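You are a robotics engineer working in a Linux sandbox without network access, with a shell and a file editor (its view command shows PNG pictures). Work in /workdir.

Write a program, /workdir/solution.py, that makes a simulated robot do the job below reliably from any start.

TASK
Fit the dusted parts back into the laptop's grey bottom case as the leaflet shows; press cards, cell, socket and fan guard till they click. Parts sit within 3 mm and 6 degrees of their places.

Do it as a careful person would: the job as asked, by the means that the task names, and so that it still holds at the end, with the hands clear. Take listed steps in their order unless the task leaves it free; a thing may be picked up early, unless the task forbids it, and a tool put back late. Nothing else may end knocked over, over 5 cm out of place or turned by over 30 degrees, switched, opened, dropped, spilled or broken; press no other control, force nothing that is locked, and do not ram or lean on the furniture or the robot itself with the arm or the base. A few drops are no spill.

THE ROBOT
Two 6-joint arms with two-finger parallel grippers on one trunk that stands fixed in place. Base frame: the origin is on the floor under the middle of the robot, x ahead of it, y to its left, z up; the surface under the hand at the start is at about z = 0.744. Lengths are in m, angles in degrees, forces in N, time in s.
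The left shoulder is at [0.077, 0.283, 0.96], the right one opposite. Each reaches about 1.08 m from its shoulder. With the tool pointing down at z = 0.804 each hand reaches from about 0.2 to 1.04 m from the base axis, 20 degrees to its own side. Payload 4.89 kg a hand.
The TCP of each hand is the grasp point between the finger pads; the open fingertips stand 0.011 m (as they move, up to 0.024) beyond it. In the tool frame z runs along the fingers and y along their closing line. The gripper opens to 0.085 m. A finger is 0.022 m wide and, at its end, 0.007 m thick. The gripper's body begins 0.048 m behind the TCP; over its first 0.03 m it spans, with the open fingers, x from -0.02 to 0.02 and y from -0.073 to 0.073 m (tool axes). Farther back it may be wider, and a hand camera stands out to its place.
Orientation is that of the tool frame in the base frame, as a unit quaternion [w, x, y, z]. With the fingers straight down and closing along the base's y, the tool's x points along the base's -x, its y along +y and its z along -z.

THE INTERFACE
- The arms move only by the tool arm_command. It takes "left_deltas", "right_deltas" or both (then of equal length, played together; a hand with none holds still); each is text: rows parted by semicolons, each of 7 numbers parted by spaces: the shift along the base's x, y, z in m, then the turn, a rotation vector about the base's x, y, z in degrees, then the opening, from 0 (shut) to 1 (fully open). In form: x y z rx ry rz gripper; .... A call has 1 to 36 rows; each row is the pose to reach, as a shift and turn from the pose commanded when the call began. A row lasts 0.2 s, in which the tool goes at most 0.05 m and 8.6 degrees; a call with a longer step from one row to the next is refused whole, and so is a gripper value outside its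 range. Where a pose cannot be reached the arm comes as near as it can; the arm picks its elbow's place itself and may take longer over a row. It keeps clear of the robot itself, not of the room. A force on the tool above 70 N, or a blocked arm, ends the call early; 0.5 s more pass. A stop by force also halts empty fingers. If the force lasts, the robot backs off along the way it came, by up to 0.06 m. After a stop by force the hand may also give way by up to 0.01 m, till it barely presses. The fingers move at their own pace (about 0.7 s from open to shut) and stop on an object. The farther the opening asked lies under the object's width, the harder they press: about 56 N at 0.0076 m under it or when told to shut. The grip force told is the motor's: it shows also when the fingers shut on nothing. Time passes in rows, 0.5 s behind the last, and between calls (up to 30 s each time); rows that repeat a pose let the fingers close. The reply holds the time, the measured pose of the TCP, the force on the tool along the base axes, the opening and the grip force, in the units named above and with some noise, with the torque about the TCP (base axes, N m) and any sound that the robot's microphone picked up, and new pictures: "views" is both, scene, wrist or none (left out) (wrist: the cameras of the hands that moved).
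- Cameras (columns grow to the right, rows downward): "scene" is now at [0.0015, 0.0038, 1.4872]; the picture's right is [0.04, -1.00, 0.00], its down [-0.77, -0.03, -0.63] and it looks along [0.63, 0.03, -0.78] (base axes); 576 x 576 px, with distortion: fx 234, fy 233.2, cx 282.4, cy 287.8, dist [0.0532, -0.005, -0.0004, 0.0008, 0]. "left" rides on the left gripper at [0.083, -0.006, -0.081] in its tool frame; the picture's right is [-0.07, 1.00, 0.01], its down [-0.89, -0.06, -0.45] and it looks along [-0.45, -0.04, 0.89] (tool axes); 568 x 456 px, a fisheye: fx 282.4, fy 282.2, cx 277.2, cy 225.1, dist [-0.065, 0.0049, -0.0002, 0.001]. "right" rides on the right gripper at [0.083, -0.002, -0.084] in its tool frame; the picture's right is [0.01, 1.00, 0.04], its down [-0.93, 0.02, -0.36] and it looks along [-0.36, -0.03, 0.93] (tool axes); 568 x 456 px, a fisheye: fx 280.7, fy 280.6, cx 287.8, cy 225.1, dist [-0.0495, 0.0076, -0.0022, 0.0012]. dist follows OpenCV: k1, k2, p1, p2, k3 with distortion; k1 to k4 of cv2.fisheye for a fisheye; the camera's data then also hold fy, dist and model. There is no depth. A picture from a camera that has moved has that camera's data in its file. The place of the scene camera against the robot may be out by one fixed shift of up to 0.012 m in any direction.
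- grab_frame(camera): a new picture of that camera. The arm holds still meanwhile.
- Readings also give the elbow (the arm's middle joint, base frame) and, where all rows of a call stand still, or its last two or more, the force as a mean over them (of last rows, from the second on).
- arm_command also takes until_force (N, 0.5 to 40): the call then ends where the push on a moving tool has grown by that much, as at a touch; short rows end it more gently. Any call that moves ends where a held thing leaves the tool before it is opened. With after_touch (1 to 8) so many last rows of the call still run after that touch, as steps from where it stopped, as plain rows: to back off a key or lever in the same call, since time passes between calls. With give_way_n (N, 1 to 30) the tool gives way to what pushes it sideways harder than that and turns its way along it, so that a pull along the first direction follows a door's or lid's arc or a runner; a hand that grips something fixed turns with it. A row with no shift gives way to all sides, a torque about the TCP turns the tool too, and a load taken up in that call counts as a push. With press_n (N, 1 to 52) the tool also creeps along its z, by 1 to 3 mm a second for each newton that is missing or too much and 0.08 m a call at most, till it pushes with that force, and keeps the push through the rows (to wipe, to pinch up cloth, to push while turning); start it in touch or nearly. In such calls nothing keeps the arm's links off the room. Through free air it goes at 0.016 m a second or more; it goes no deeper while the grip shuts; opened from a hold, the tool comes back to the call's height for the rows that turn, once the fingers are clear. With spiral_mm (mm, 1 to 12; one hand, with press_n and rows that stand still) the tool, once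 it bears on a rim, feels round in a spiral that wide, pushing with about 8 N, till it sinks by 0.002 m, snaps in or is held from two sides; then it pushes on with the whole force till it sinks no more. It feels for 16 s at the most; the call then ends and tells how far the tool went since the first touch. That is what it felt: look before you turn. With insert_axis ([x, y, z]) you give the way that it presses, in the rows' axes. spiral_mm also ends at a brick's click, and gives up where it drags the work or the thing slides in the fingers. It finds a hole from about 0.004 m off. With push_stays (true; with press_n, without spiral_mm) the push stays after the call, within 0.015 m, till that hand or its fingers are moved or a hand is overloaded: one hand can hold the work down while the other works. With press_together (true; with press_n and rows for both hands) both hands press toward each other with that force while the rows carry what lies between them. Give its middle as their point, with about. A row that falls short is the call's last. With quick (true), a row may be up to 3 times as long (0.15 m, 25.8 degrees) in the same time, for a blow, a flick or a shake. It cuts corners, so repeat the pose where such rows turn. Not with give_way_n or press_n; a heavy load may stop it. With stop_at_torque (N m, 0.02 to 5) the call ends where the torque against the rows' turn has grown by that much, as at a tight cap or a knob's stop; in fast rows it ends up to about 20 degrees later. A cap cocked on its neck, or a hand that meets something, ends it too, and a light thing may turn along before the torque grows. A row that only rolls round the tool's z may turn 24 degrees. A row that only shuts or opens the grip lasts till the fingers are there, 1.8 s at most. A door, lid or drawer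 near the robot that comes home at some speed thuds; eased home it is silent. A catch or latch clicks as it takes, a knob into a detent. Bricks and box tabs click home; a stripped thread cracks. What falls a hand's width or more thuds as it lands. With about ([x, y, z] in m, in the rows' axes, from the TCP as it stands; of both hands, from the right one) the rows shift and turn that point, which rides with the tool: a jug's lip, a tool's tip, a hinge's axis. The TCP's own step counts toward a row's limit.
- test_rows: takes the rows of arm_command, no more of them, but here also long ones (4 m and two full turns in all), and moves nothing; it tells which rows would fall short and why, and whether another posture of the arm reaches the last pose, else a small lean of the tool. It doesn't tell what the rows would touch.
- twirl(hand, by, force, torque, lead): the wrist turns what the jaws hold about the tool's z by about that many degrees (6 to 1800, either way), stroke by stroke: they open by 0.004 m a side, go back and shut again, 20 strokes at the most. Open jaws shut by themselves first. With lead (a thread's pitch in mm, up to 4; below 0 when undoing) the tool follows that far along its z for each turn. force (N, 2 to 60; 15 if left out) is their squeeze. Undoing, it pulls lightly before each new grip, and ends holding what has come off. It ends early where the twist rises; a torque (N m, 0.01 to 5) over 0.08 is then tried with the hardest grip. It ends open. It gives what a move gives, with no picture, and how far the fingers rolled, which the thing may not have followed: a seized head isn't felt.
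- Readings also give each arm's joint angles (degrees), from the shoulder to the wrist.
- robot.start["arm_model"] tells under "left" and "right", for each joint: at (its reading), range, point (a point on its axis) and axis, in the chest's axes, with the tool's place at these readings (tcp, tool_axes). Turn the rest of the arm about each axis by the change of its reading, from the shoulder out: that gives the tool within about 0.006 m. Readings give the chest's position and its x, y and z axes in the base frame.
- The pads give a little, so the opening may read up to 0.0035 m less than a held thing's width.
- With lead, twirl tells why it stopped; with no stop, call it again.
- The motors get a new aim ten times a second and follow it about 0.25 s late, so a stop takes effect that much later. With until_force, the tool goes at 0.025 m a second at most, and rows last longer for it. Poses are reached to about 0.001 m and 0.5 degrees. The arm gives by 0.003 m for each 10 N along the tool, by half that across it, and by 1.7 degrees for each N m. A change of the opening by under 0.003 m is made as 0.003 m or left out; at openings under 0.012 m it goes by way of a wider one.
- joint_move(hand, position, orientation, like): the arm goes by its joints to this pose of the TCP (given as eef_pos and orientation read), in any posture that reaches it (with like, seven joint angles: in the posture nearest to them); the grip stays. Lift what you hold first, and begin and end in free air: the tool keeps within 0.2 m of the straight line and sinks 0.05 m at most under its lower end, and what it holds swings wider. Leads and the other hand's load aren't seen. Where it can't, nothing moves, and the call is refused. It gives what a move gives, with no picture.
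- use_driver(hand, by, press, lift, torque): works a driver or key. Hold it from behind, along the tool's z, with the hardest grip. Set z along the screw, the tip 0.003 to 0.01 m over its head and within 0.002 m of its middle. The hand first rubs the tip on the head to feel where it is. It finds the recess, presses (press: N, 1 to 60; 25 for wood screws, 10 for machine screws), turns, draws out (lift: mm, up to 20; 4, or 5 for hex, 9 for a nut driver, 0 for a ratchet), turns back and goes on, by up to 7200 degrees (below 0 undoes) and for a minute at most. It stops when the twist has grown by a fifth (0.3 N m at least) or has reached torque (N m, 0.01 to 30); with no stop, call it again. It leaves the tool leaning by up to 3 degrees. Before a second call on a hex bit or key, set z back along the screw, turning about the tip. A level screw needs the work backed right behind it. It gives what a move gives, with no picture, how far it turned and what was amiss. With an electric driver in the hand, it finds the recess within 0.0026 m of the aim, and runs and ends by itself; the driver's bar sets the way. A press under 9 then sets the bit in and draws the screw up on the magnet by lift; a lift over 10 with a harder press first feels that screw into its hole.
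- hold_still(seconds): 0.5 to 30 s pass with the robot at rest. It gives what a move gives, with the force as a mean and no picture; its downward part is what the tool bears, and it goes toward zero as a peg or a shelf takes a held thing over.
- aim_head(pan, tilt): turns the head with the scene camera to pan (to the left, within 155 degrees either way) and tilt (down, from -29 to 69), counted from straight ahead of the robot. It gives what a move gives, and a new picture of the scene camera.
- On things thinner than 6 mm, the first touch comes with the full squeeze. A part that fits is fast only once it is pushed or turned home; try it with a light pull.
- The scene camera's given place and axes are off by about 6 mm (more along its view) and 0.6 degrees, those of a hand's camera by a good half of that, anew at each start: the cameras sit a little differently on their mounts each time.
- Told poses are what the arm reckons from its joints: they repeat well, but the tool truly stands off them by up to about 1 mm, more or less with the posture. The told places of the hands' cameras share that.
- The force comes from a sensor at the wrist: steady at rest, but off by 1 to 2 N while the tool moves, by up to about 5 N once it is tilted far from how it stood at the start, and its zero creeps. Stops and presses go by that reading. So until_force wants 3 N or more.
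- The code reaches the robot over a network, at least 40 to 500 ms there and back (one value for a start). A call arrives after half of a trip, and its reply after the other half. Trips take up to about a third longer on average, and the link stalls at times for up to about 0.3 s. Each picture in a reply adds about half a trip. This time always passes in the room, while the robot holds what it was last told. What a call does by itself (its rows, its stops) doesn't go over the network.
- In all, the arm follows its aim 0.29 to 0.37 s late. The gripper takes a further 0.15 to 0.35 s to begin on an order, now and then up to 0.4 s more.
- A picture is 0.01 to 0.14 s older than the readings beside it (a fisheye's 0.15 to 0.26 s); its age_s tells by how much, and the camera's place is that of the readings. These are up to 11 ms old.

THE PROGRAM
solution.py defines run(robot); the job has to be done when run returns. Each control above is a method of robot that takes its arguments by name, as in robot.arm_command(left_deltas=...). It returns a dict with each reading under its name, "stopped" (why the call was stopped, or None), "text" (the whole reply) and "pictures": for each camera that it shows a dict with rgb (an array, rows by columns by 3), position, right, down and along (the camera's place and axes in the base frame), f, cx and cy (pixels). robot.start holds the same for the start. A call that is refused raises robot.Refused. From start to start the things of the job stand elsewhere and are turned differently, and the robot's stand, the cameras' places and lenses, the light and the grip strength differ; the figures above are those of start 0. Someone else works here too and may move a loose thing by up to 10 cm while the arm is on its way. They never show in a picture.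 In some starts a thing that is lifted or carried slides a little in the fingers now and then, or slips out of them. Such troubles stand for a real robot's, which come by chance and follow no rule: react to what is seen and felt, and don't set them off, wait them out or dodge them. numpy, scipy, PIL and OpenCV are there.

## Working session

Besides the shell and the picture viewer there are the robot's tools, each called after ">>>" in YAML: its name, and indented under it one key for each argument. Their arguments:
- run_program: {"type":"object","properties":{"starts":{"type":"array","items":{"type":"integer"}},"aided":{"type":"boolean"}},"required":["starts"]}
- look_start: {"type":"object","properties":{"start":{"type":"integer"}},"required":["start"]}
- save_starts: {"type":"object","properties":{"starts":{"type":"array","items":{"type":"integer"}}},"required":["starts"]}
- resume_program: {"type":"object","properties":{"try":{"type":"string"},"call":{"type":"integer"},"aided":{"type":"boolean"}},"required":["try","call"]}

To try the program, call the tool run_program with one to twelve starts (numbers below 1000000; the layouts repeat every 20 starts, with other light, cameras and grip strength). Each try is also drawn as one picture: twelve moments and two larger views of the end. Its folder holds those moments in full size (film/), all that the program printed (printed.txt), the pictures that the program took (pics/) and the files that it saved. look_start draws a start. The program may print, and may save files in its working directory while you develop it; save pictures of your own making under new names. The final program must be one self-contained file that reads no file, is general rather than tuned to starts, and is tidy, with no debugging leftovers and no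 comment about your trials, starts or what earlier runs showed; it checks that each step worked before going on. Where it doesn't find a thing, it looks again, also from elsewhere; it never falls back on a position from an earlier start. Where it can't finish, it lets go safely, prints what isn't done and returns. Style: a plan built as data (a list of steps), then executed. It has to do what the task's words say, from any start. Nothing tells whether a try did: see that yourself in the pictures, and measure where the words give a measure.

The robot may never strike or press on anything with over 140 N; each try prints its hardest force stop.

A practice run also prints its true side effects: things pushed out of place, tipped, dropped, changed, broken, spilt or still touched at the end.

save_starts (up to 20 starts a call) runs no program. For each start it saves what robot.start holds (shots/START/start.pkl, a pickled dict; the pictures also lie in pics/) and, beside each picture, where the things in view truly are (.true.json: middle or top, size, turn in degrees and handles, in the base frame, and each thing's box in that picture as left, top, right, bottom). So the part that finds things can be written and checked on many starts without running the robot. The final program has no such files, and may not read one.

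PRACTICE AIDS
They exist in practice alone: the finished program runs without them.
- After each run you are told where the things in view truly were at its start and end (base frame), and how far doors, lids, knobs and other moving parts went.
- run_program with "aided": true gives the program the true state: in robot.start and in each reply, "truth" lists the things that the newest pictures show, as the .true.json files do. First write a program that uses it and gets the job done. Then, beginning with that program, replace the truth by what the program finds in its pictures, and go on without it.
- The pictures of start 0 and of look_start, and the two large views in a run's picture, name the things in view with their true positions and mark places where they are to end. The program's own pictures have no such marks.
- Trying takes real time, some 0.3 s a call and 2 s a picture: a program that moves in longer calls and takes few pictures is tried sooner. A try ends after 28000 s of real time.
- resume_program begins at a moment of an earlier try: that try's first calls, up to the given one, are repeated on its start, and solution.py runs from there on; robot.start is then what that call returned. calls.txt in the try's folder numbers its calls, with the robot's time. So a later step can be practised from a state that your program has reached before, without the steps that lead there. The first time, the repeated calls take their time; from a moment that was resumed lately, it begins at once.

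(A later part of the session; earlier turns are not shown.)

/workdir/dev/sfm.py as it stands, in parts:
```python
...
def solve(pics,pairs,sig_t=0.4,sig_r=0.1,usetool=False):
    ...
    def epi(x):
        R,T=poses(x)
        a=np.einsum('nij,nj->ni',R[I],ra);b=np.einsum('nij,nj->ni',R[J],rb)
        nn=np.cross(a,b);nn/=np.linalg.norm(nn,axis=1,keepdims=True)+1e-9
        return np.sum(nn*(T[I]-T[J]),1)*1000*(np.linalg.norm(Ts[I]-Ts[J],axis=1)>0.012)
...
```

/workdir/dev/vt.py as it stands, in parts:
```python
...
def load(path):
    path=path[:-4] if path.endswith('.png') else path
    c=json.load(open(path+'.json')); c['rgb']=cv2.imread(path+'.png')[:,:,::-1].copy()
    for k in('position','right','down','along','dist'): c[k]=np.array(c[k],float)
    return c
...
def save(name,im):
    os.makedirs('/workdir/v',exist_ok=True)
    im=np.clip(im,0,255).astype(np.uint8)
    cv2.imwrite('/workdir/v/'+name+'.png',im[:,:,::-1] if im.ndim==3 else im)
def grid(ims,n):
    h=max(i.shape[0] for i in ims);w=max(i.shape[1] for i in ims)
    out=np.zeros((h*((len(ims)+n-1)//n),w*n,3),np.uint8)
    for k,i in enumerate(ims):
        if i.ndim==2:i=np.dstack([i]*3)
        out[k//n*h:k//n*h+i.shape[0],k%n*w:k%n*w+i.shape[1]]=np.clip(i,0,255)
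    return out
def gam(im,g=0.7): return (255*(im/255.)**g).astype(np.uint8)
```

```bash
mkdir -p /workdir/src; cd /workdir/src; cat > p1_geom.py <<'E'
"""Fits the parts of a stripped laptop back into its bottom case.

Every part is described as a few coloured solids. The hand cameras find a part by these colours and
measure its pose by these edges. PLAN lists the leaflet's steps; Job carries them out and checks each.
Lengths are in millimetres, angles in degrees, poses are 4 x 4 matrices.
"""
import itertools
from dataclasses import dataclass
from functools import cached_property

import cv2
import numpy as np
from scipy.optimize import least_squares
from scipy.spatial.transform import Rotation


# ---------------------------------------------------------------------------------------- geometry

def frame(x=0.0, y=0.0, z=0.0, yaw=0.0, pitch=0.0, roll=0.0):
    pose = np.eye(4)
    pose[:3, :3] = Rotation.from_euler("ZYX", [yaw, pitch, roll], degrees=True).as_matrix()
    pose[:3, 3] = x, y, z
    return pose


def nudge(change):
    """The poses for six-vectors of a shift and a rotation vector."""
    change = np.array(change, float)
    pose = np.zeros(change.shape[:-1] + (4, 4))
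    pose[..., :3, :3] = Rotation.from_rotvec(change[..., 3:], degrees=True).as_matrix()
    pose[..., :3, 3] = change[..., :3]
    pose[..., 3, 3] = 1
    return pose


def offset(origin, pose):
    """The six-vector that leads from one pose to another, in the axes of the first."""
    step = inv(origin) @ pose
    return np.r_[step[:3, 3], Rotation.from_matrix(step[:3, :3]).as_rotvec(degrees=True)]


def apply(pose, points):
    return np.asarray(points) @ np.swapaxes(pose[..., :3, :3], -1, -2) + (
        pose[:3, 3] if pose.ndim == 2 else pose[:, None, :3, 3])


def raised(pose, height):
    return frame(z=height) @ pose


def yaw_of(pose):
    return np.degrees(np.arctan2(-pose[0, 1], pose[1, 1]))


def tilt_of(pose):
    return np.degrees(np.arccos(min(1.0, abs(pose[2, 2]))))


def levelled(pose):
    return frame(*pose[:3, 3], yaw_of(pose))


def wrap(angle):
    return (angle + 180) % 360 - 180


def norm(vectors):
    return np.linalg.norm(vectors, axis=-1)


def unit(vectors):
    return vectors / (norm(vectors)[..., None] + 1e-12)


inv = np.linalg.inv
DOWN = frame(pitch=180)


E
cat > p2_model.py <<'E'
# ------------------------------------------------------------------------------------------ shapes

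COLOURS = {
    "any": (np.nan,) * 3, "black": (42, 42, 42), "dark": (70, 70, 70), "grey": (120, 120, 122),
    "steel": (165, 165, 165), "light": (185, 185, 185), "white": (220, 220, 215),
    "green": (55, 110, 55), "blue": (50, 105, 180), "red": (190, 60, 75), "gold": (200, 165, 85),
    "yellow": (215, 170, 45), "copper": (195, 130, 70), "tray": (85, 125, 170),
}
NAMES = list(COLOURS)
RGB = np.array(list(COLOURS.values()), np.float32)


@dataclass
class Solid:
    """An upright prism over a convex outline that runs anticlockwise."""
    outline: np.ndarray
    bottom: float
    top: float
    colour: str
    sharp: bool = True


def prism(outline, z, colour, sharp=True):
    """z is (bottom, top), or one height for a flat mark."""
    bottom, top = z if np.ndim(z) else (z, z)
    return [Solid(np.array(outline, float), bottom, top, colour, sharp)]


def box(x, y, width, depth, z, colour, sharp=True):
    """Boxes at every pairing of the x and y given."""
    corners = np.array([(-1, -1), (1, -1), (1, 1), (-1, 1)]) * (width / 2, depth / 2)
    return [prism(corners + at, z, colour, sharp)[0] for at in itertools.product(np.ravel(x), np.ravel(y))]


def disc(x, y, diameter, z, colour, sharp=True):
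    count = int(np.clip(diameter * 1.2, 8, 32))
    angles = np.arange(count) * 2 * np.pi / count
    rim = np.c_[np.cos(angles), np.sin(angles)] * diameter / 2 / np.cos(np.pi / count)
    return [prism(rim + at, z, colour, sharp)[0] for at in itertools.product(np.ravel(x), np.ravel(y))]


def bar(start, end, width, z, colour):
    start, end = np.array(start, float), np.array(end, float)
    side = unit(end - start)[::-1] * (-width / 2, width / 2)
    return prism([start - side, end - side, end + side, start + side], z, colour)


def brackets(x, y, width, depth, leg, wall, z, colour):
    """Four corner brackets round an opening of this width and depth."""
    sides = np.array([-0.5, 0.5])
    return (box(x + sides * (width + wall), y + sides * (depth + wall - leg), wall, leg + wall, z, colour, False)
            + box(x + sides * (width - leg), y + sides * (depth + wall), leg, wall, z, colour, False))


class Shape:
    """A rigid thing made of solids. Its origin lies under its middle."""

    def __init__(self, name, *groups):
        self.name = name
        self.solids = [solid for group in groups for solid in group]
        self.colour = np.array([NAMES.index(solid.colour) for solid in self.solids])
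        self.top = np.array([solid.top + 1e-3 * (n + 1) for n, solid in enumerate(self.solids)])
        corners = np.vstack([solid.outline for solid in self.solids])
        self.low, self.high = corners.min(0), corners.max(0)
        self.radius = norm(corners).max()
        self.height = self.top.max()
        planes, self.first_plane, edges = [], [], []
        spacing = np.clip(self.radius / 18, 1.5, 4.5)
        for n, solid in enumerate(self.solids):
            self.first_plane.append(len(planes))
            planes += [(0, 0, 1, self.top[n]), (0, 0, -1, -solid.bottom)]
            levels = [solid.top] + [solid.bottom] * bool(solid.top - solid.bottom > 0.9)
            for start, end in zip(solid.outline, np.roll(solid.outline, -1, 0)):
                way = unit(end - start)
                planes.append((way[1], -way[0], 0, way[1] * start[0] - way[0] * start[1]))
                count = max(1, round(norm(end - start) / spacing))
                edges += [(*(start + (end - start) * (k + 0.5) / count), z, *way, 0, n)
                          for k in range(count) for z in levels if solid.sharp]
        self.planes = np.array(planes, np.float32)
        edges = np.reshape(edges, (-1, 7))
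        self.edge_points, self.edge_ways, self.edge_solid = edges[:, :3], edges[:, 3:6], edges[:, 6].astype(int)

    def cast(self, eye, points):
        """For rays from the eye through the points: how far they get, and the solid they meet (or -1)."""
        slope = self.planes[:, :3] @ np.float32(unit(points - eye)).T + np.float32(1e-12)
        cross = np.float32(self.planes[:, 3] - self.planes[:, :3] @ eye)[:, None] / slope
        spans = list(zip(self.first_plane, self.first_plane[1:] + [len(slope)]))
        entries, exits = np.where(slope < 0, cross, 0), np.where(slope > 0, cross, np.inf)
        enter = np.array([entries[a:b].max(0) for a, b in spans])
        leave = np.array([exits[a:b].min(0) for a, b in spans])
        enter[enter > leave] = np.inf
        depth = enter.min(0)
        return depth, np.where(np.isfinite(depth), enter.argmin(0), -1)

    def edges_seen(self, eye, among):
        """The edge samples that show from the eye, and the change of colour across each (NaN: unknown)."""
        points, solids = self.edge_points[among], self.edge_solid[among]
        across = unit(np.cross(points - eye, self.edge_ways[among]))
        shows, shades, colours = False, [], []
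        for side in (-0.35, 0.35):
            depth, solid = self.cast(eye, points + side * across)
            depth = np.where(solid < 0, 0, depth)
            shows = shows | ((solid == solids) & (abs(depth - norm(points - eye)) < 1.5))
            flank = eye[2] + depth * unit(points + side * across - eye)[:, 2] < self.top[solid] - 0.02
            colours.append(np.where(solid < 0, 0, self.colour[solid]))
            shades.append(RGB[colours[-1]] * np.where(flank, 0.8, 1)[:, None])
        change = shades[1] - shades[0]
        shows &= ~(norm(change) < 5) & (colours[0] + colours[1] > 0)
        return among[shows], across[shows], change[shows]

    @cached_property
    def outline(self):
        """A few plain edge samples of the view from above."""
        among, _, change = self.edges_seen(np.array([0, 0, 30 * self.radius]), np.arange(len(self.edge_solid)))
        among = among[~(norm(change) < 60)]
        return np.random.default_rng(0).permutation(among)[:int(40 + self.radius)]

    @cached_property
    def patches(self):
        """Points on the upper faces and their colours; small patches get more than their share."""
        rng = np.random.default_rng(0)
        eye = np.array([0, 0, 30 * self.radius])
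        aims = np.c_[rng.uniform(self.low, self.high, (3000, 2)), np.zeros(3000)]
        depth, solid = self.cast(eye, aims)
        colour = np.where(solid < 0, 0, self.colour[solid])
        for shift in ((0.8, 0.8, 0), (-0.8, -0.8, 0)):
            beside = self.cast(eye, aims + shift)[1]
            colour[(beside < 0) | (self.colour[beside] != colour)] = 0
        chosen = np.concatenate([np.flatnonzero(colour == c)[:round(np.sqrt((colour == c).mean()) * (25 + self.radius / 2))]
                                 for c in range(1, len(NAMES))])
        return eye + depth[chosen, None] * unit(aims[chosen] - eye), colour[chosen]


E
cat > p3_parts.py <<'E'
CASE = Shape(
    "case",
    box(0, 0, 326, 224, (-4.8, 0), "grey", False),
    box((-164, 164), 0, 2, 228, (-4.8, 9.2), "grey"), box(0, (-113, 113), 330, 2, (-4.8, 9.2), "grey"),
    box((-66.5, -41, 14, 54, 94), (75.5, 14.5), 10, 22, (0, 1.5), "light"), box(150, 37, 10, 22, (0, 1.5), "light"),
    box(-123, 99, 58, 12, (0, 0.8), "light"),
    disc(-75, 98, 9, (0, 1.5), "light"), disc(99, 63.5, 9, (0, 1.5), "light"), disc(-37, 1.5, 9, (0, 1.5), "light"),
    disc(128, (13, 61), 9, (0, 1.5), "light"),
    box(-52, -17, 27, 5, (0, 3.5), "white"), box(51, -50, 5, 42, (0, 2.5), "black"))

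MAINBOARD = Shape(
    "mainboard",
    box(0, 0, 190, 110, (0, 1.6), "green"),
    *[disc(x, y, 9.3, 1.6, "gold") + disc(x, y, 4.6, 1.6, "any") for x, y in ((-87, 47), (87, 13), (-49, -49))],
    box(-55, 22, 36, 36, (1.6, 3.6), "white"), disc(-55, (48, -4), 7, (1.6, 6), "gold"), disc(-55, (48, -4), 3, (6, 14), "steel"),
    box(22, (32.5, -23.5), 63, 24, (1.6, 3.6), "dark"), box(-71.5, -31.5, 25, 21, (1.6, 3.6), "dark"),
    box(79.5, -23, 17, 36, (1.6, 3.6), "dark"), disc(79.5, 38.5, 20.5, (1.6, 3.6), "dark"),
    box(22.5, (15.2, -40.7), 58, 4, (1.6, 4.1), "white"), box(-71.5, -48, 20, 4, (1.6, 4.1), "white"),
    box(79.5, -46, 12, 4, (1.6, 4.1), "white"),
    box(-31.5, -29.5, 18, 26, (1.6, 12.5), "grey"),
    *[brackets(x, y, w + 1, d + 1, 6, 1.8, (1.6, 6.2), "white") for x, y, w, d in (
        (-55, 22, 35, 35), (22, 32, 68, 30), (22, -24, 68, 30), (-71.5, -32, 30, 27), (79.5, -23.5, 22, 42))])

PROCESSOR = Shape("processor", box(0, 0, 35, 35, (0, 3), "green"), box(0, 0, 15, 11, (3, 4), "steel"),
                  prism([(-16.5, -16.5), (-10, -16.5), (-16.5, -10)], 3, "gold"))
MEMORY = Shape("memory card", box(0, 0, 68, 30, (0, 2), "blue"), box((-24, -9, 9, 24), 2, 11, 13, (2, 3), "black"),
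               box(0, -13.4, 63, 3.2, 2, "gold"))
WIRELESS = Shape("wireless card", box(0, 0, 30, 27, (0, 2), "red"), box(0, 2, 22, 17, (2, 3), "steel"),
                 box(0, -12, 26, 3, 2, "gold"))
FLASH = Shape("flash card", box(0, 0, 22, 42, (0, 2), "black"), box(0, 8, 15.3, 17.3, (2, 3), "white"),
              box(0, -9, 10, 10, (2, 3), "black"), box(0, -19.3, 18, 3, 2, "gold"))
CELL = Shape("cell", disc(0, 0, 20, (0, 3), "steel"), box(0, 0, 6, 1.2, 3, "dark"), box(0, 0, 1.2, 6, 3, "dark"))
SOCKET = Shape("socket", box(-6, 0, 6, 14, (0, 12), "yellow"), box(3, 0, 12, 14, (0, 12), "steel"))
PORTS = Shape("port board", box(0, 0, 36, 62, (0, 1.6), "green"), disc(-10, (-24, 24), 9.3, 1.6, "gold"),
              disc(-10, (-24, 24), 4.6, 1.6, "any"), box(10, (-11.3, 11.3), 16, 13, (1.6, 8.6), "steel"))
SPEAKER = Shape("speaker", box(0, 0, 56, 16, (0, 10), "black"), box(0, 0, 30, 11, 10.3, "steel"),
                disc((-22, 22), 0, 7, (10, 11), "blue"))
GUARD = Shape("fan guard", box(0, 0, 58, 58, (4, 5), "steel"), disc(0, 0, 33, 5, "any"),
              box(0, (-28.5, 28.5), 58, 1, (0, 4), "steel"))
FAN = Shape("fan", box(0, 0, 54, 54, (0, 9), "dark"), disc(0, 0, 47, 9, "black"), disc(0, 0, 18, (9, 10), "dark"),
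            disc(0, 0, 13.6, 10, "light"))
BATTERY = Shape("battery", box(0, 0, 200, 54, (0, 12), "black"), box(-47, -2, 80, 36, 12, "white"),
                box(0, 24.7, 24, 4.5, 12, "light"))
DISK = Shape("disk", box(0, 0, 100, 70, (0, 9), "light"), box(0, 0, 4, 26, (9, 19), "blue"),
             box(28, -19, 9, 9, 9, "grey"), box(-48, 0, 4, 42, 9, "grey"))
PIPE = Shape("heat pipe", box(-33, 25, 58, 14, (0, 11), "dark"),
             bar((-62, 25), (1, 25), 8, (11, 14), "copper"), bar((0, 25), (10, 19.5), 8, (11, 14), "copper"),
             bar((10, 19.5), (17.5, 3), 8, (11, 14), "copper"), bar((17.5, 3), (27.5, -1), 8, (11, 14), "copper"),
             bar((26.5, -1), (58, -1), 8, (11, 14), "copper"), box(46.3, -1, 12.5, 62, (9, 10), "steel"),
             box(46.3, -1, 30, 30, (8, 11), "copper"), disc(46.3, (25, -27), 4.3, 10, "any"))


E
cat > p4_vision.py <<'E'
# ------------------------------------------------------------------------------------------ vision

def tone(rgb):
    """Log brightness and two log colour ratios; shadows change only the first."""
    mix = np.float32([[1 / 3, 1, -0.5], [1 / 3, -1, -0.5], [1 / 3, 0, 1]])
    return np.log(np.float32(rgb) + 15) @ mix


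def sample(image, pixels):
    pixels = np.float32(pixels)
    return cv2.remap(image, pixels[..., 0], pixels[..., 1], cv2.INTER_LINEAR, borderMode=cv2.BORDER_REPLICATE)


def fingertip(opening):
    """How far the fingertips stand beyond the TCP."""
    return np.sqrt(57.5 ** 2 - (opening / 2 - 5.5) ** 2) - 33


def gripper_shape(opening):
    """What the fingers hide, in the tool frame."""
    tip, middle = fingertip(opening), opening / 2 + 7.5
    return Shape("gripper", box(0, (-middle, middle), 25, 17, (tip - 45, tip + 1.5), "any", False),
                 box(0, 0, 44, opening + 80, (-75, tip - 36), "any", False))


class Lens:
    """What has been learnt about a camera: how it really sits, and its colour cast."""

    def __init__(self):
        self.mount = np.eye(4)
        self.gain = np.ones(3, np.float32)


class Picture:
    def __init__(self, data, lens, covers=()):
        self.rgb, self.lens, self.covers = np.asarray(data["rgb"]), lens, list(covers)
        self.fisheye = data.get("model") == "fisheye"
        self.focal = np.array([data["f"], data.get("fy", data["f"])])
        self.middle = np.array([data["cx"], data["cy"]])
        self.dist = np.array(data.get("dist", np.zeros(5)), float)
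        self.told = np.eye(4)
        self.told[:3, :3] = Rotation.from_matrix(np.array([data["right"], data["down"], data["along"]]).T).as_matrix()
        self.told[:3, 3] = np.array(data["position"]) * 1000

    @property
    def pose(self):
        return self.told @ self.lens.mount

    @property
    def eye(self):
        return self.pose[:3, 3]

    def project(self, points):
        local, k = apply(inv(self.pose), points), self.dist
        if self.fisheye:
            out = np.hypot(local[..., 0], local[..., 1]) + 1e-9
            angle = np.arctan2(out, local[..., 2])
            flat = local[..., :2] * (angle * np.polyval([*k[::-1], 1], angle ** 2) / out)[..., None]
        else:
            flat = np.clip(local[..., :2] / np.maximum(local[..., 2:], 1), -2, 2)
            flat = flat * np.polyval([k[4], k[1], k[0], 1], norm(flat) ** 2)[..., None]
        return flat * self.focal + self.middle

    def inside(self, pixels):
        size = np.array(self.rgb.shape[1::-1])
        framed = np.all((pixels > 4) & (pixels < size - 5), -1)
        return framed & (norm(pixels - self.middle) < 0.47 * size[0]) if self.fisheye else framed

    def shows(self, points, covers=()):
        """Which points are in the picture, and not behind the fingers or the other (shape, pose) covers."""
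        shown = self.inside(self.project(points))
        for shape, pose in [*self.covers, *covers]:
            eye, local = apply(inv(pose), self.eye), apply(inv(pose), points)
            near = shown & (norm(np.cross(unit(local - eye), eye)) < shape.radius + 40)
            if near.any():
                shown[near] = shape.cast(eye, local[near])[0] > norm(local[near] - eye)
        return shown

    def from_above(self, middle, size, pitch):
        """The level square round a point: its picture, the place of each pixel, and which pixels show."""
        ticks = np.arange(-size / 2, size / 2, pitch)
        places = np.dstack(np.broadcast_arrays(ticks, ticks[:, None], 0)) + middle
        coarse = places[2::4, 2::4]
        shown = np.uint8(self.shows(coarse.reshape(-1, 3))).reshape(coarse.shape[:2])
        shrink = pitch * self.focal[0] / norm(self.eye - middle)
        smooth = cv2.GaussianBlur(self.rgb, (0, 0), max(0.3, 0.4 * shrink))
        return sample(smooth, self.project(places)), places, cv2.resize(shown, places.shape[:2]) > 0


def edge_candidates(picture, shape, pose, reach, covers):
    """Looks across each visible edge sample for the picture's three best edges within reach (pixels).

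    Gives their distances and strengths, and how each distance answers to a nudge of the pose.
    """
    among = np.flatnonzero(picture.shows(apply(pose, shape.edge_points), covers))
    if len(among):
        among, across, change = shape.edges_seen(apply(inv(pose), picture.eye), among)
    if not len(among):
        return np.zeros((0, 3)), np.zeros((0, 3)), np.zeros((0, 6)), among
    points = shape.edge_points[among]
    pixels = picture.project(apply(pose, points))
    flow = np.stack([picture.project(apply(pose, points + 0.1 * axis)) - pixels for axis in np.eye(3)], -1) * 10
    along = unit(np.einsum("nij,nj->ni", flow, shape.edge_ways[among]))
    normal = along[:, ::-1] * (1, -1)
    normal *= np.sign(np.einsum("ni,nij,nj->n", normal, flow, across))[:, None]
    shift = np.einsum("ni,nij->nj", normal, flow)

    steps = np.arange(-np.ceil(reach) - 1, np.ceil(reach) + 1.1, 0.5)
    line = pixels[:, None] + steps[:, None] * normal[:, None]
    image = cv2.GaussianBlur(np.float32(picture.rgb) * picture.lens.gain, (0, 0), 0.6)
    profile = sum(sample(image, line + side * along[:, None]) for side in (-1.3, 0, 1.3)) / 3
    slope = profile[:, 2:] - profile[:, :-2]
    signed = np.einsum("nsc,nc->ns", slope, unit(np.nan_to_num(change)))
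    response = np.where((norm(change) > 80)[:, None], signed, norm(slope))
    before, here, after = response[:, :-2], response[:, 1:-1], response[:, 2:]
    peak = np.where((here > before) & (here >= after) & (here > 0), here, 0)
    place = steps[2:-2] + 0.25 * (after - before) / np.maximum(2 * here - before - after, 1e-6)
    best = np.argsort(-peak, 1)[:, :3]
    peak, place = np.take_along_axis(peak, best, 1), np.take_along_axis(place, best, 1)
    faint = 5 + 0.05 * profile.mean((1, 2))[:, None]
    strength = peak ** 2 / (peak ** 2 + faint ** 2) * np.sqrt(peak / (peak[:, :1] + 1e-6))
    return np.where(peak > 0, place, 0), strength, np.c_[shift, np.radians(np.cross(points, shift))], among


def fit(shape, pose, pictures, doubt, reach=6.0, covers=(), expected=None):
    """Fits the shape's edges to the pictures. doubt is how far off the expected pose may be, per axis.

    Gives the pose, the share of the visible edge samples that lie on an edge, and their number.
    """
    expected = pose if expected is None else expected
    stiffness = 1 / np.square(np.array(doubt, float))
    for reach in (reach, (reach + 3) / 2.5, 2.5):
        found = [edge_candidates(picture, shape, pose, reach, covers)[:3] for picture in pictures]
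        place, strength, answer = (np.vstack(column) for column in zip(*found))
        if len(place) < 8:
            return pose, 0.0, len(place)
        change, strain = np.zeros(6), offset(expected, pose)
        for spread in np.geomspace(reach / 2, max(reach / 6, 0.55), 8):
            belief = strength * np.exp(-0.5 * ((place - (answer @ change)[:, None]) / spread) ** 2)
            belief /= (belief.sum(1, keepdims=True) + 0.4) * spread ** 2 * max(1, len(place) / 60)
            change = np.linalg.solve((answer.T * belief.sum(1)) @ answer + np.diag(stiffness),
                                     answer.T @ (belief * place).sum(1) - stiffness * strain)
        pose = pose @ nudge(change)
    agreement = strength * np.exp(-0.5 * ((place - (answer @ change)[:, None]) / 0.7) ** 2)
    return pose, float(agreement.max(1).mean()), len(place)


E
cat > /workdir/dev/lib.py <<'E'
import glob,pickle,json,os,time,sys
for _f in sorted(glob.glob('/workdir/src/p*.py')): exec(compile(open(_f).read(),_f,'exec'))
from vt import save,grid,gam
np.set_printoptions(precision=2,suppress=True,linewidth=200)
def cal4():
    out=[];L={s:Lens() for s in('left','right')}
    for k,p in enumerate(pickle.load(open('/workdir/dev/cal4.pkl','rb'))):
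        T=np.eye(4);T[:3,:3]=p['R'];T[:3,3]=p['p']*1000
        q=Picture(p,L[p['side']],[(gripper_shape(85),T)]);q.side=p['side'];q.k=k;q.tool=T;out.append(q)
    return out
def overlay(pic,shape,pose,n=420,pad=1.15,centre=None,rad=None,draw=True):
    c=apply(pose,[0,0,shape.height/2] if centre is None else centre);d=unit(c-pic.eye);u=unit(np.cross(pic.pose[:3,1],d));v=np.cross(d,u);r=(rad or shape.radius)*pad
    t=np.linspace(-r,r,n);X=c+t[None,:,None]*u+t[:,None,None]*v
    uv=np.float32(pic.project(X));im=gam(cv2.remap(pic.rgb,uv[...,0],uv[...,1],cv2.INTER_CUBIC))
    among=np.flatnonzero(pic.shows(apply(pose,shape.edge_points)))
    if len(among) and draw:
        among,_,ch=shape.edges_seen(apply(inv(pose),pic.eye),among)
        def pr(P):
            q=apply(pose,P)-pic.eye;q=q/(q@d)[:,None]*norm(c-pic.eye)+pic.eye-c
            return np.int32((np.c_[q@u,q@v]+r)/(2*r)*(n-1)*16)
        for a,b,s in zip(pr(shape.edge_points[among]-shape.edge_ways[among]*.3),pr(shape.edge_points[among]+shape.edge_ways[among]*.3),norm(ch)>80):
            cv2.line(im,tuple(a),tuple(b),(255,0,255) if s else (255,0,0),1,cv2.LINE_AA,4)
    return im
def near(P,pose,shape,d=170,n=99):
    c=apply(pose,[0,0,shape.height])
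    return sorted([p for p in P if norm(p.eye-c)<d and p.shows(apply(pose,shape.edge_points)).mean()>(0.6 if shape.radius<50 else 0.15)],key=lambda p:norm(p.eye-c))[:n]
def dims(shape,pose,pics,reach=3,maxd=180,only=None):
    "per solid: outward shift of each side, z of top and bottom"
    rows=[]
    for p in pics:
        pl,st,an,am=edge_candidates(p,shape,pose,reach,())
        k=norm(apply(pose,shape.edge_points[am])-p.eye)<maxd
        rows.append((pl[k],st[k],an[k],am[k]))
    pl,st,an,am=[np.concatenate(c) for c in zip(*rows)]
    for n,s in enumerate(shape.solids):
        k=shape.edge_solid[am]==n
        if k.sum()<5 or (only and n not in only): continue
        w=shape.edge_ways[am[k]];o=np.c_[w[:,1],-w[:,0]];A=an[k];top=abs(shape.edge_points[am[k],2]-s.top)<1e-6
        out=(A[:,:2]*o).sum(1);isx=abs(o[:,0])>.7
        J=np.c_[A[:,0],A[:,1],out*isx/2,out*~isx/2,A[:,2]*~top,A[:,2]*top];x=np.zeros(6)
        for sp in np.geomspace(reach/2,.5,12):
            b=st[k]*np.exp(-.5*((pl[k]-(J@x)[:,None])/sp)**2);b0=b.max(1);b/=b.sum(1,keepdims=True)+.4
            x=np.linalg.solve((J.T*b.sum(1))@J+np.eye(6)*.3,J.T@(b*pl[k]).sum(1))
        c=s.outline.mean(0);sz=np.ptp(s.outline,axis=0) if len(s.outline)<5 else np.full(2,2*norm((s.outline[0]+s.outline[1])/2-c))
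        print('  %2d %-6s %s c %7.2f %7.2f  size %6.2f %6.2f  z %5.2f %5.2f | d'%(n,s.colour,'box ' if len(s.outline)<5 else 'disc',*(np.r_[c,sz,s.bottom,s.top]+x)),x,'n',k.sum(),'ag %.2f/%.2f'%(b0[top].mean(),b0[~top].mean() if (~top).any() else 0))
S4=dict(MAINBOARD=(855,288,766,135),PROCESSOR=(607,157,762,91),PIPE=(711,331,754,-88),FAN=(674,400,754,-163),BATTERY=(886,-295,754,88),DISK=(773,-268,758,96),SPEAKER=(668,-192,754,91),PORTS=(781,-358,762,100),GUARD=(625,292,761,-81),MEMORY=(611,77,762,101),WIRELESS=(620,-102,762,-107),FLASH=(619,-165,762,90),CELL=(610,215,762,0),SOCKET=(634,-248,754,134),CASE=(788.1,21.9,759,-88.3))
E
cd /workdir/dev; cat > t2.py <<'E'
from lib import *
P=cal4();ims=[]
for name in sys.argv[1:]:
    sh=globals()[name];pose=frame(*S4[name])
    side='left' if pose[1,3]>-200 else 'right'
    Q=[p for p in P if p.side==side and (name!='FAN' or p.k>30)]
    Q=near(Q,pose,sh,160+sh.radius)
    t=time.time();pose,s,n=fit(sh,pose,Q,[3,3,1,.3,.3,3]);print(name,len(Q),pose[:3,3],'%.2f %.2f'%(yaw_of(pose),tilt_of(pose)),'%.2f'%s,n,'%.2fs'%(time.time()-t))
    dims(sh,pose,Q)
    ims+=[overlay(p,sh,pose) for p in (Q*4)[:4]]
save('a',grid(ims,4))
E
python t2.py PROCESSOR MEMORY WIRELESS FLASH
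```

```text
PROCESSOR 7 [605.91 157.19 762.21] 91.42 0.07 0.58 1222 0.12s
   0 green  box  c    0.03    0.05  size  34.80  34.87  z  1.62  3.02 | d [ 0.03  0.05 -0.2  -0.13  1.62  0.02] n 710 ag 0.58/0.30
   1 steel  box  c   -0.01    0.00  size  14.73  10.86  z  3.76  3.79 | d [-0.01  0.   -0.27 -0.14  0.76 -0.21] n 358 ag 0.82/0.83
   2 gold   box  c  -14.80  -14.73  size   6.76   6.71  z  3.00  3.19 | d [-0.46 -0.39  0.26  0.21  0.    0.19] n 95 ag 0.80/0.00
MEMORY 8 [610.67  77.09 762.11] 101.21 0.06 0.63 2366 0.12s
   0 blue   box  c   -0.01    0.06  size  67.64  30.05  z  1.92  1.93 | d [-0.01  0.06 -0.36  0.05  1.92 -0.07] n 672 ag 0.59/0.60
   1 black  box  c  -23.98    1.96  size  11.39  13.39  z  2.22  2.34 | d [ 0.02 -0.04  0.39  0.39  0.22 -0.66] n 222 ag 0.70/0.80
   2 black  box  c   -8.99    1.98  size  11.34  13.35  z  2.22  2.31 | d [ 0.01 -0.02  0.34  0.35  0.22 -0.69] n 250 ag 0.75/0.82
   3 black  box  c    9.05    1.96  size  11.38  13.36  z  2.23  2.37 | d [ 0.05 -0.04  0.38  0.36  0.23 -0.63] n 242 ag 0.69/0.80
   4 black  box  c   24.10    1.96  size  11.34  13.35  z  2.21  2.38 | d [ 0.1  -0.04  0.34  0.35  0.21 -0.62] n 250 ag 0.70/0.80
   5 gold   box  c    0.01  -13.43  size  62.94   2.99  z  2.00  1.99 | d [ 0.01 -0.03 -0.06 -0.21  0.   -0.01] n 475 ag 0.70/0.00
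WIRELESS 7 [ 620.04 -101.67  762.12] -107.36 0.05 0.66 1261 0.10s
   0 red    box  c   -0.02   -0.04  size  30.18  27.08  z  1.79  1.79 | d [-0.02 -0.04  0.18  0.08  1.79 -0.21] n 474 ag 0.73/0.63
   1 steel  box  c    0.01    1.97  size  21.99  16.95  z  2.80  2.96 | d [ 0.01 -0.03 -0.01 -0.05  0.8  -0.04] n 509 ag 0.75/0.72
   2 gold   box  c    0.02  -11.96  size  25.92   3.06  z  2.00  1.99 | d [ 0.02  0.04 -0.08  0.06  0.   -0.01] n 215 ag 0.55/0.00
FLASH 8 [ 618.52 -165.28  762.08] 89.93 0.03 0.67 1682 0.13s
   0 black  box  c    0.00    0.12  size  22.08  41.85  z  1.58  1.83 | d [ 0.    0.12  0.08 -0.15  1.58 -0.17] n 756 ag 0.66/0.36
   1 white  box  c    0.00    8.03  size  15.09  17.06  z  2.92  2.97 | d [ 0.    0.03 -0.21 -0.24  0.92 -0.03] n 573 ag 0.88/0.89
   2 black  box  c   -0.11   -9.00  size  10.12   9.95  z  3.22  3.21 | d [-0.11  0.    0.12 -0.05  1.22  0.21] n 117 ag 0.78/0.73
   3 gold   box  c   -0.03  -19.34  size  17.94   2.91  z  2.00  1.97 | d [-0.03 -0.04 -0.06 -0.09  0.   -0.03] n 218 ag 0.80/0.00
```

View /workdir/v/a.png

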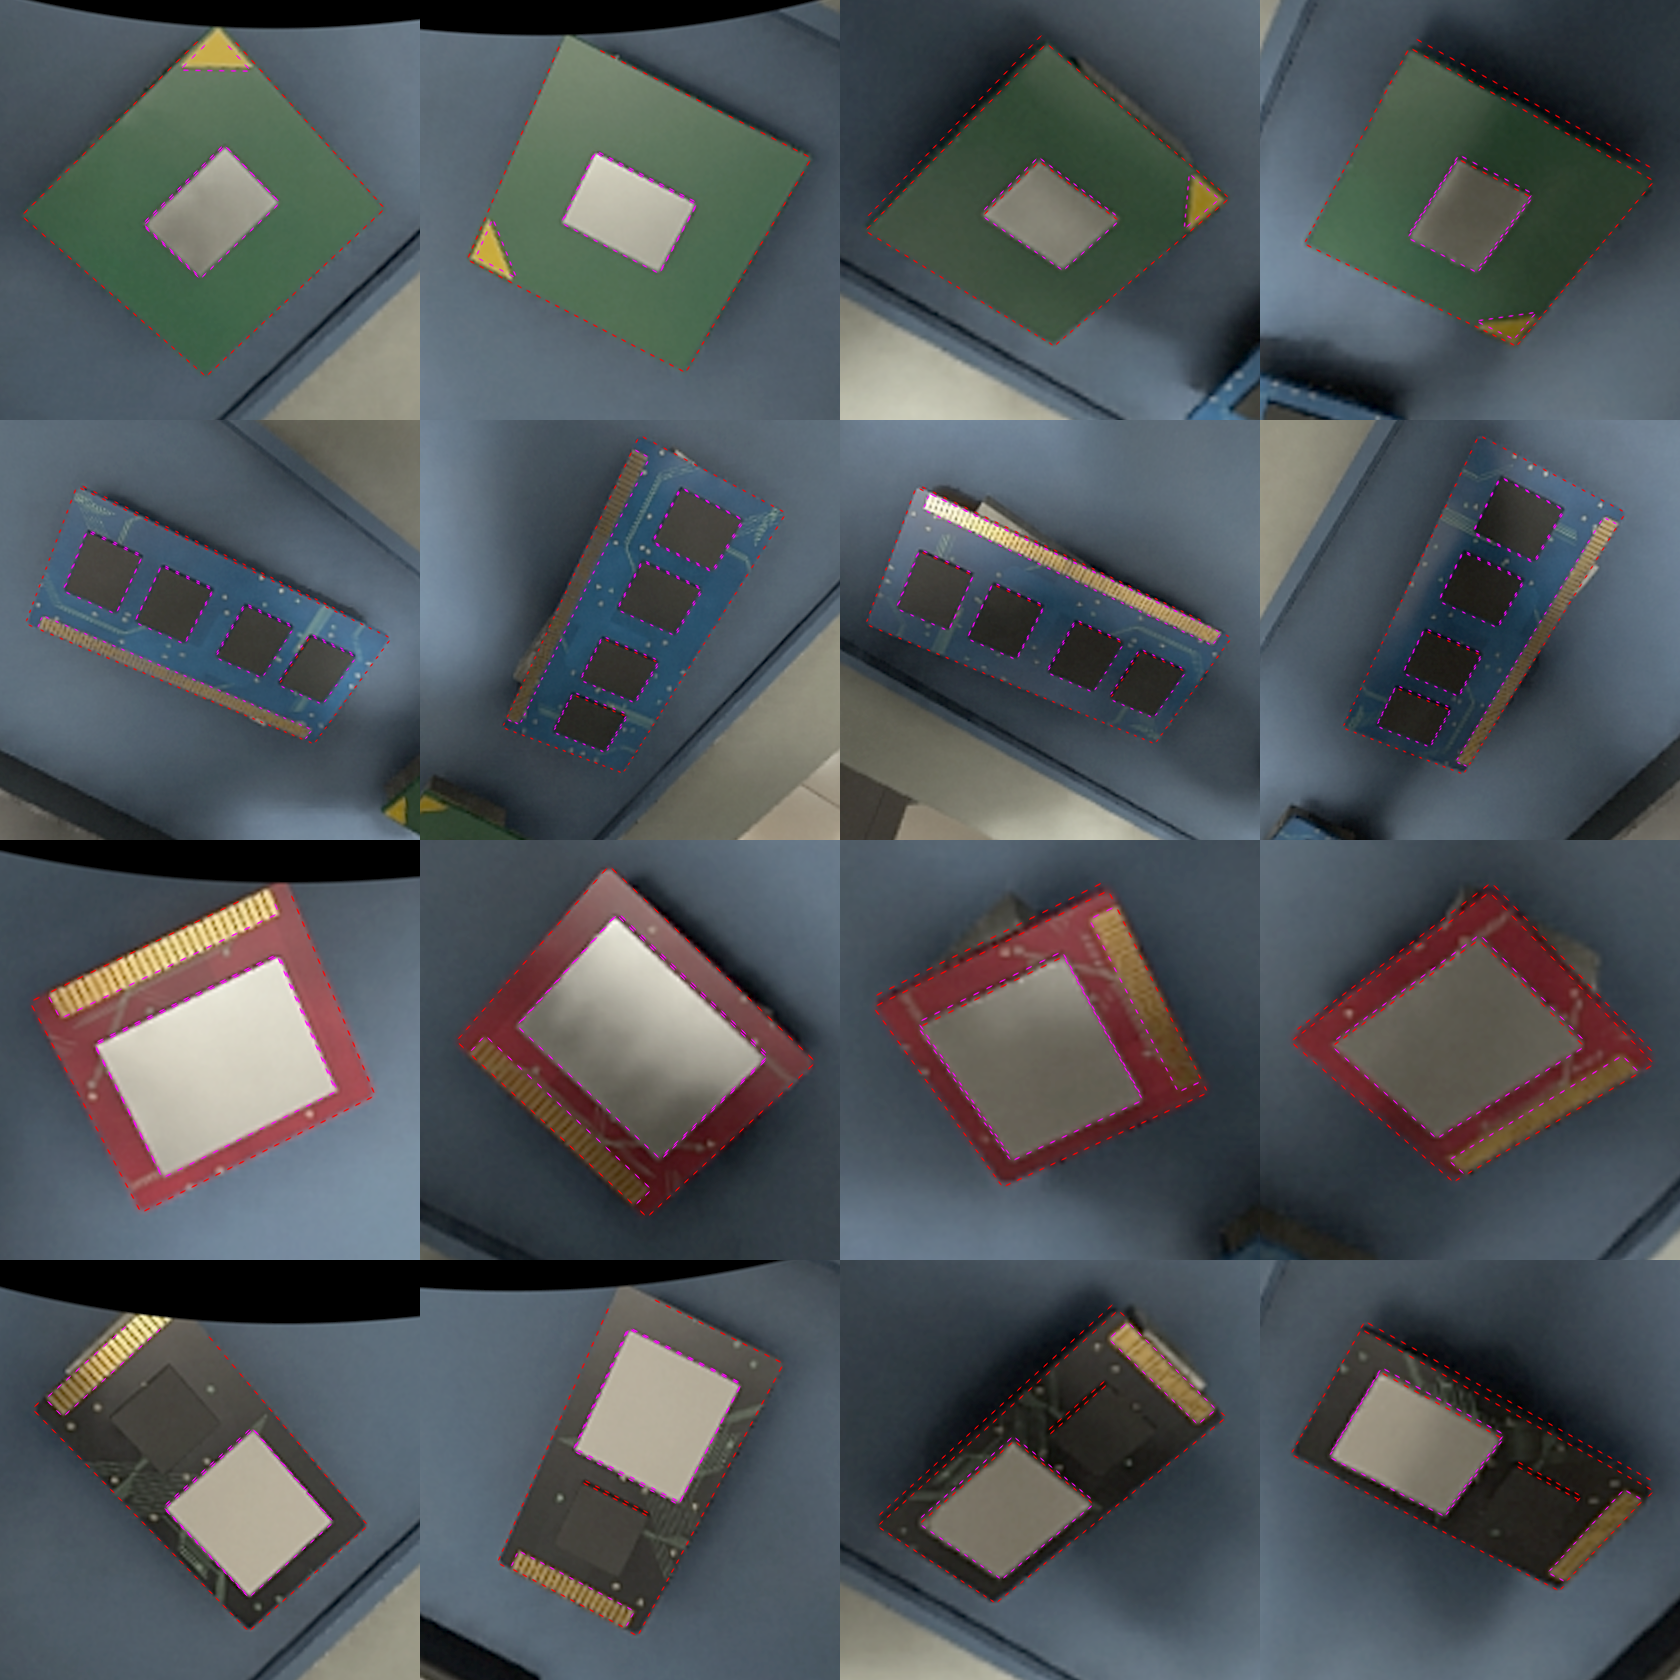

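```bash
cd /workdir/dev; python t2.py CELL SOCKET PORTS SPEAKER; cp ../v/a.png ../v/b.png; python t2.py GUARD FAN DISK PIPE
```

```text
CELL 7 [609.65 214.62 762.24] -1.91 0.09 0.51 565 0.12s
   0 steel  disc c   -0.16    0.14  size  19.36  19.62  z  0.36  2.94 | d [-0.16  0.14 -0.64 -0.38  0.36 -0.06] n 430 ag 0.69/0.45
   1 dark   box  c    0.46    0.28  size   5.65   2.05  z  3.00  3.26 | d [ 0.46  0.28 -0.35  0.85  0.    0.26] n 66 ag 0.40/0.00
   2 dark   box  c    0.37   -0.11  size   1.92   4.96  z  3.00  3.35 | d [ 0.37 -0.11  0.72 -1.04  0.    0.35] n 68 ag 0.34/0.00
SOCKET 5 [ 633.71 -248.14  753.28] 134.02 0.10 0.74 360 0.06s
   0 yellow box  c   -5.97    0.00  size   5.88  13.79  z  0.35 11.77 | d [ 0.03  0.   -0.12 -0.21  0.35 -0.23] n 148 ag 0.72/0.68
   1 steel  box  c    2.96   -0.03  size  11.97  14.01  z  0.47 12.03 | d [-0.04 -0.03 -0.03  0.01  0.47  0.03] n 212 ag 0.77/0.52
PORTS 8 [ 781.07 -358.71  761.22] 100.08 0.21 0.57 1635 0.12s
   0 green  box  c   -0.02   -0.02  size  35.94  61.97  z  1.57  1.46 | d [-0.02 -0.02 -0.06 -0.03  1.57 -0.14] n 690 ag 0.65/0.56
   1 gold   disc c   -9.94  -23.96  size   9.04   8.99  z  1.60  1.56 | d [ 0.06  0.04 -0.26 -0.31  0.   -0.04] n 88 ag 0.91/0.00
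   2 gold   disc c   -9.93   23.99  size   9.02   8.96  z  1.60  1.61 | d [ 0.07 -0.01 -0.28 -0.34  0.    0.01] n 66 ag 0.87/0.00
   3 any    disc c   -9.97  -23.97  size   4.23   4.25  z  1.60  1.53 | d [ 0.03  0.03 -0.37 -0.35  0.   -0.07] n 64 ag 0.88/0.00
   4 any    disc c   -9.93   23.96  size   4.26   4.23  z  1.60  1.61 | d [ 0.07 -0.04 -0.34 -0.37  0.    0.01] n 48 ag 0.88/0.00
   5 steel  box  c    9.03  -10.96  size  16.98  13.89  z  1.52  9.24 | d [-0.97  0.34  0.98  0.89 -0.08  0.64] n 274 ag 0.72/0.25
   6 steel  box  c    9.05   10.99  size  16.77  13.77  z  1.40  9.09 | d [-0.95 -0.31  0.77  0.77 -0.2   0.49] n 232 ag 0.69/0.32
SPEAKER 9 [ 667.95 -191.74  754.65] 90.77 0.10 0.68 1910 0.13s
   0 black  box  c   -0.02    0.06  size  55.43  15.39  z -0.27  9.94 | d [-0.02  0.06 -0.57 -0.61 -0.27 -0.06] n 971 ag 0.63/0.86
   1 steel  box  c   -0.03    0.03  size  30.14  11.14  z 10.30 10.49 | d [-0.03  0.03  0.14  0.14  0.    0.19] n 443 ag 0.91/0.00
   2 blue   disc c  -22.06    0.05  size   6.69   6.69  z 10.33 10.44 | d [-0.06  0.05 -0.31 -0.31  0.33 -0.56] n 207 ag 0.75/0.73
   3 blue   disc c   22.02   -0.03  size   6.55   6.47  z 10.47 10.58 | d [ 0.02 -0.03 -0.45 -0.53  0.47 -0.42] n 206 ag 0.80/0.76
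GUARD 12 [624.7  292.08 761.27] -81.06 0.16 0.68 1930 0.22s
   0 steel  box  c    0.01   -0.01  size  58.09  58.13  z  4.96  5.04 | d [ 0.01 -0.01  0.09  0.13  0.96  0.04] n 1273 ag 0.75/0.77
   1 any    disc c    0.06   -0.02  size  33.26  33.21  z  5.00  4.47 | d [ 0.06 -0.02  0.26  0.21  0.   -0.53] n 335 ag 0.55/0.00
   2 steel  box  c   -0.30  -27.88  size  57.86   2.19  z -0.73  4.00 | d [-0.3   0.62 -0.14  1.19 -0.73  0.  ] n 33 ag nan/0.42
   3 steel  box  c   -0.02   28.25  size  57.17   1.41  z -0.32  4.00 | d [-0.02 -0.25 -0.83  0.41 -0.32  0.  ] n 112 ag nan/0.51
FAN 8 [673.25 399.74 754.99] -163.03 0.26 0.58 1757 0.12s
   0 dark   box  c   -0.07   -0.07  size  54.08  54.18  z -0.31  9.01 | d [-0.07 -0.07  0.08  0.18 -0.31  0.01] n 751 ag 0.54/0.83
   1 black  disc c   -0.05   -0.14  size  47.53  47.47  z  9.00  9.16 | d [-0.05 -0.14  0.53  0.47  0.    0.16] n 372 ag 0.70/0.00
   2 dark   disc c   -0.01   -0.19  size  18.31  18.26  z  8.54  8.57 | d [-0.01 -0.19  0.31  0.26 -0.46 -1.43] n 230 ag 0.67/0.66
   3 light  disc c   -0.03   -0.20  size  13.68  13.68  z 10.00  8.69 | d [-0.03 -0.2   0.08  0.08  0.   -1.31] n 108 ag 0.87/0.00
DISK 19 [ 772.64 -268.34  755.02] 95.83 0.08 0.53 2042 0.21s
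   0 light  box  c   -0.12   -0.04  size  99.93  69.79  z -1.43  8.96 | d [-0.12 -0.04 -0.07 -0.21 -1.43 -0.04] n 1014 ag 0.77/0.25
   1 blue   box  c    0.07   -0.03  size   3.61  25.74  z 10.28 20.78 | d [ 0.07 -0.03 -0.39 -0.26  1.28  1.78] n 170 ag 0.67/0.89
   2 grey   box  c   28.11  -19.93  size   8.01   8.14  z  9.00  9.12 | d [ 0.11 -0.93 -0.99 -0.86  0.    0.12] n 81 ag 0.81/0.00
   3 grey   box  c  -47.41    0.46  size   5.05  42.51  z  9.00  9.15 | d [0.59 0.46 1.05 0.51 0.   0.15] n 216 ag 0.68/0.00
PIPE 24 [710.89 329.69 753.91] -88.18 0.00 0.46 3586 0.35s
   0 dark   box  c  -34.25   24.98  size  57.65  13.82  z  0.11 10.61 | d [-1.25 -0.02 -0.35 -0.18  0.11 -0.39] n 515 ag 0.49/0.54
   1 copper box  c  -31.41   24.98  size  63.45   8.23  z 12.33 12.48 | d [-0.91 -0.02  0.45  0.23  1.33 -1.52] n 571 ag 0.54/0.79
   2 copper box  c    4.75   22.37  size  13.72  12.70  z 10.56 13.70 | d [-0.25  0.12 -0.14  0.19 -0.44 -0.3 ] n 141 ag 0.34/0.39
   3 copper box  c   13.41   10.80  size  14.70  21.13  z 10.58 13.84 | d [-0.34 -0.45 -0.09  1.32 -0.42 -0.16] n 202 ag 0.31/0.33
   4 copper box  c   22.44    0.70  size  12.94  11.61  z 12.29 12.51 | d [-0.06 -0.3  -0.03  0.18  1.29 -1.49] n 117 ag 0.46/0.80
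   5 copper box  c   41.43   -1.13  size  31.09   7.03  z 10.87 14.20 | d [-0.82 -0.13 -0.41 -0.97 -0.13  0.2 ] n 177 ag 0.43/0.50
   6 steel  box  c   46.38   -0.93  size  12.09  61.79  z 10.02 10.01 | d [ 0.08  0.07 -0.41 -0.21  1.02  0.01] n 440 ag 0.74/0.76
   7 copper box  c   46.36   -0.95  size  29.81  30.01  z  9.16 10.59 | d [ 0.06  0.05 -0.19  0.01  1.16 -0.41] n 416 ag 0.71/0.25
   8 any    disc c   46.38   25.08  size   4.52   4.57  z 10.00 10.11 | d [0.08 0.08 0.22 0.27 0.   0.11] n 120 ag 0.84/0.00
   9 any    disc c   46.41  -26.95  size   4.53   4.58  z 10.00 10.10 | d [0.11 0.05 0.23 0.28 0.   0.1 ] n 94 ag 0.82/0.00/workdir/dev/lib.py:45: RuntimeWarning: Mean of empty slice.
  print('  %2d %-6s %s c %7.2f %7.2f  size %6.2f %6.2f  z %5.2f %5.2f | d'%(n,s.colour,'box ' if len(s.outline)<5 else 'disc',*(np.r_[c,sz,s.bottom,s.top]+x)),x,'n',k.sum(),'ag %.2f/%.2f'%(b0[top].mean(),b0[~top].mean() if (~top).any() else 0))
numpy/_core/_methods.py:144: RuntimeWarning: invalid value encountered in scalar divide
  ret = ret.dtype.type(ret / rcount)
```

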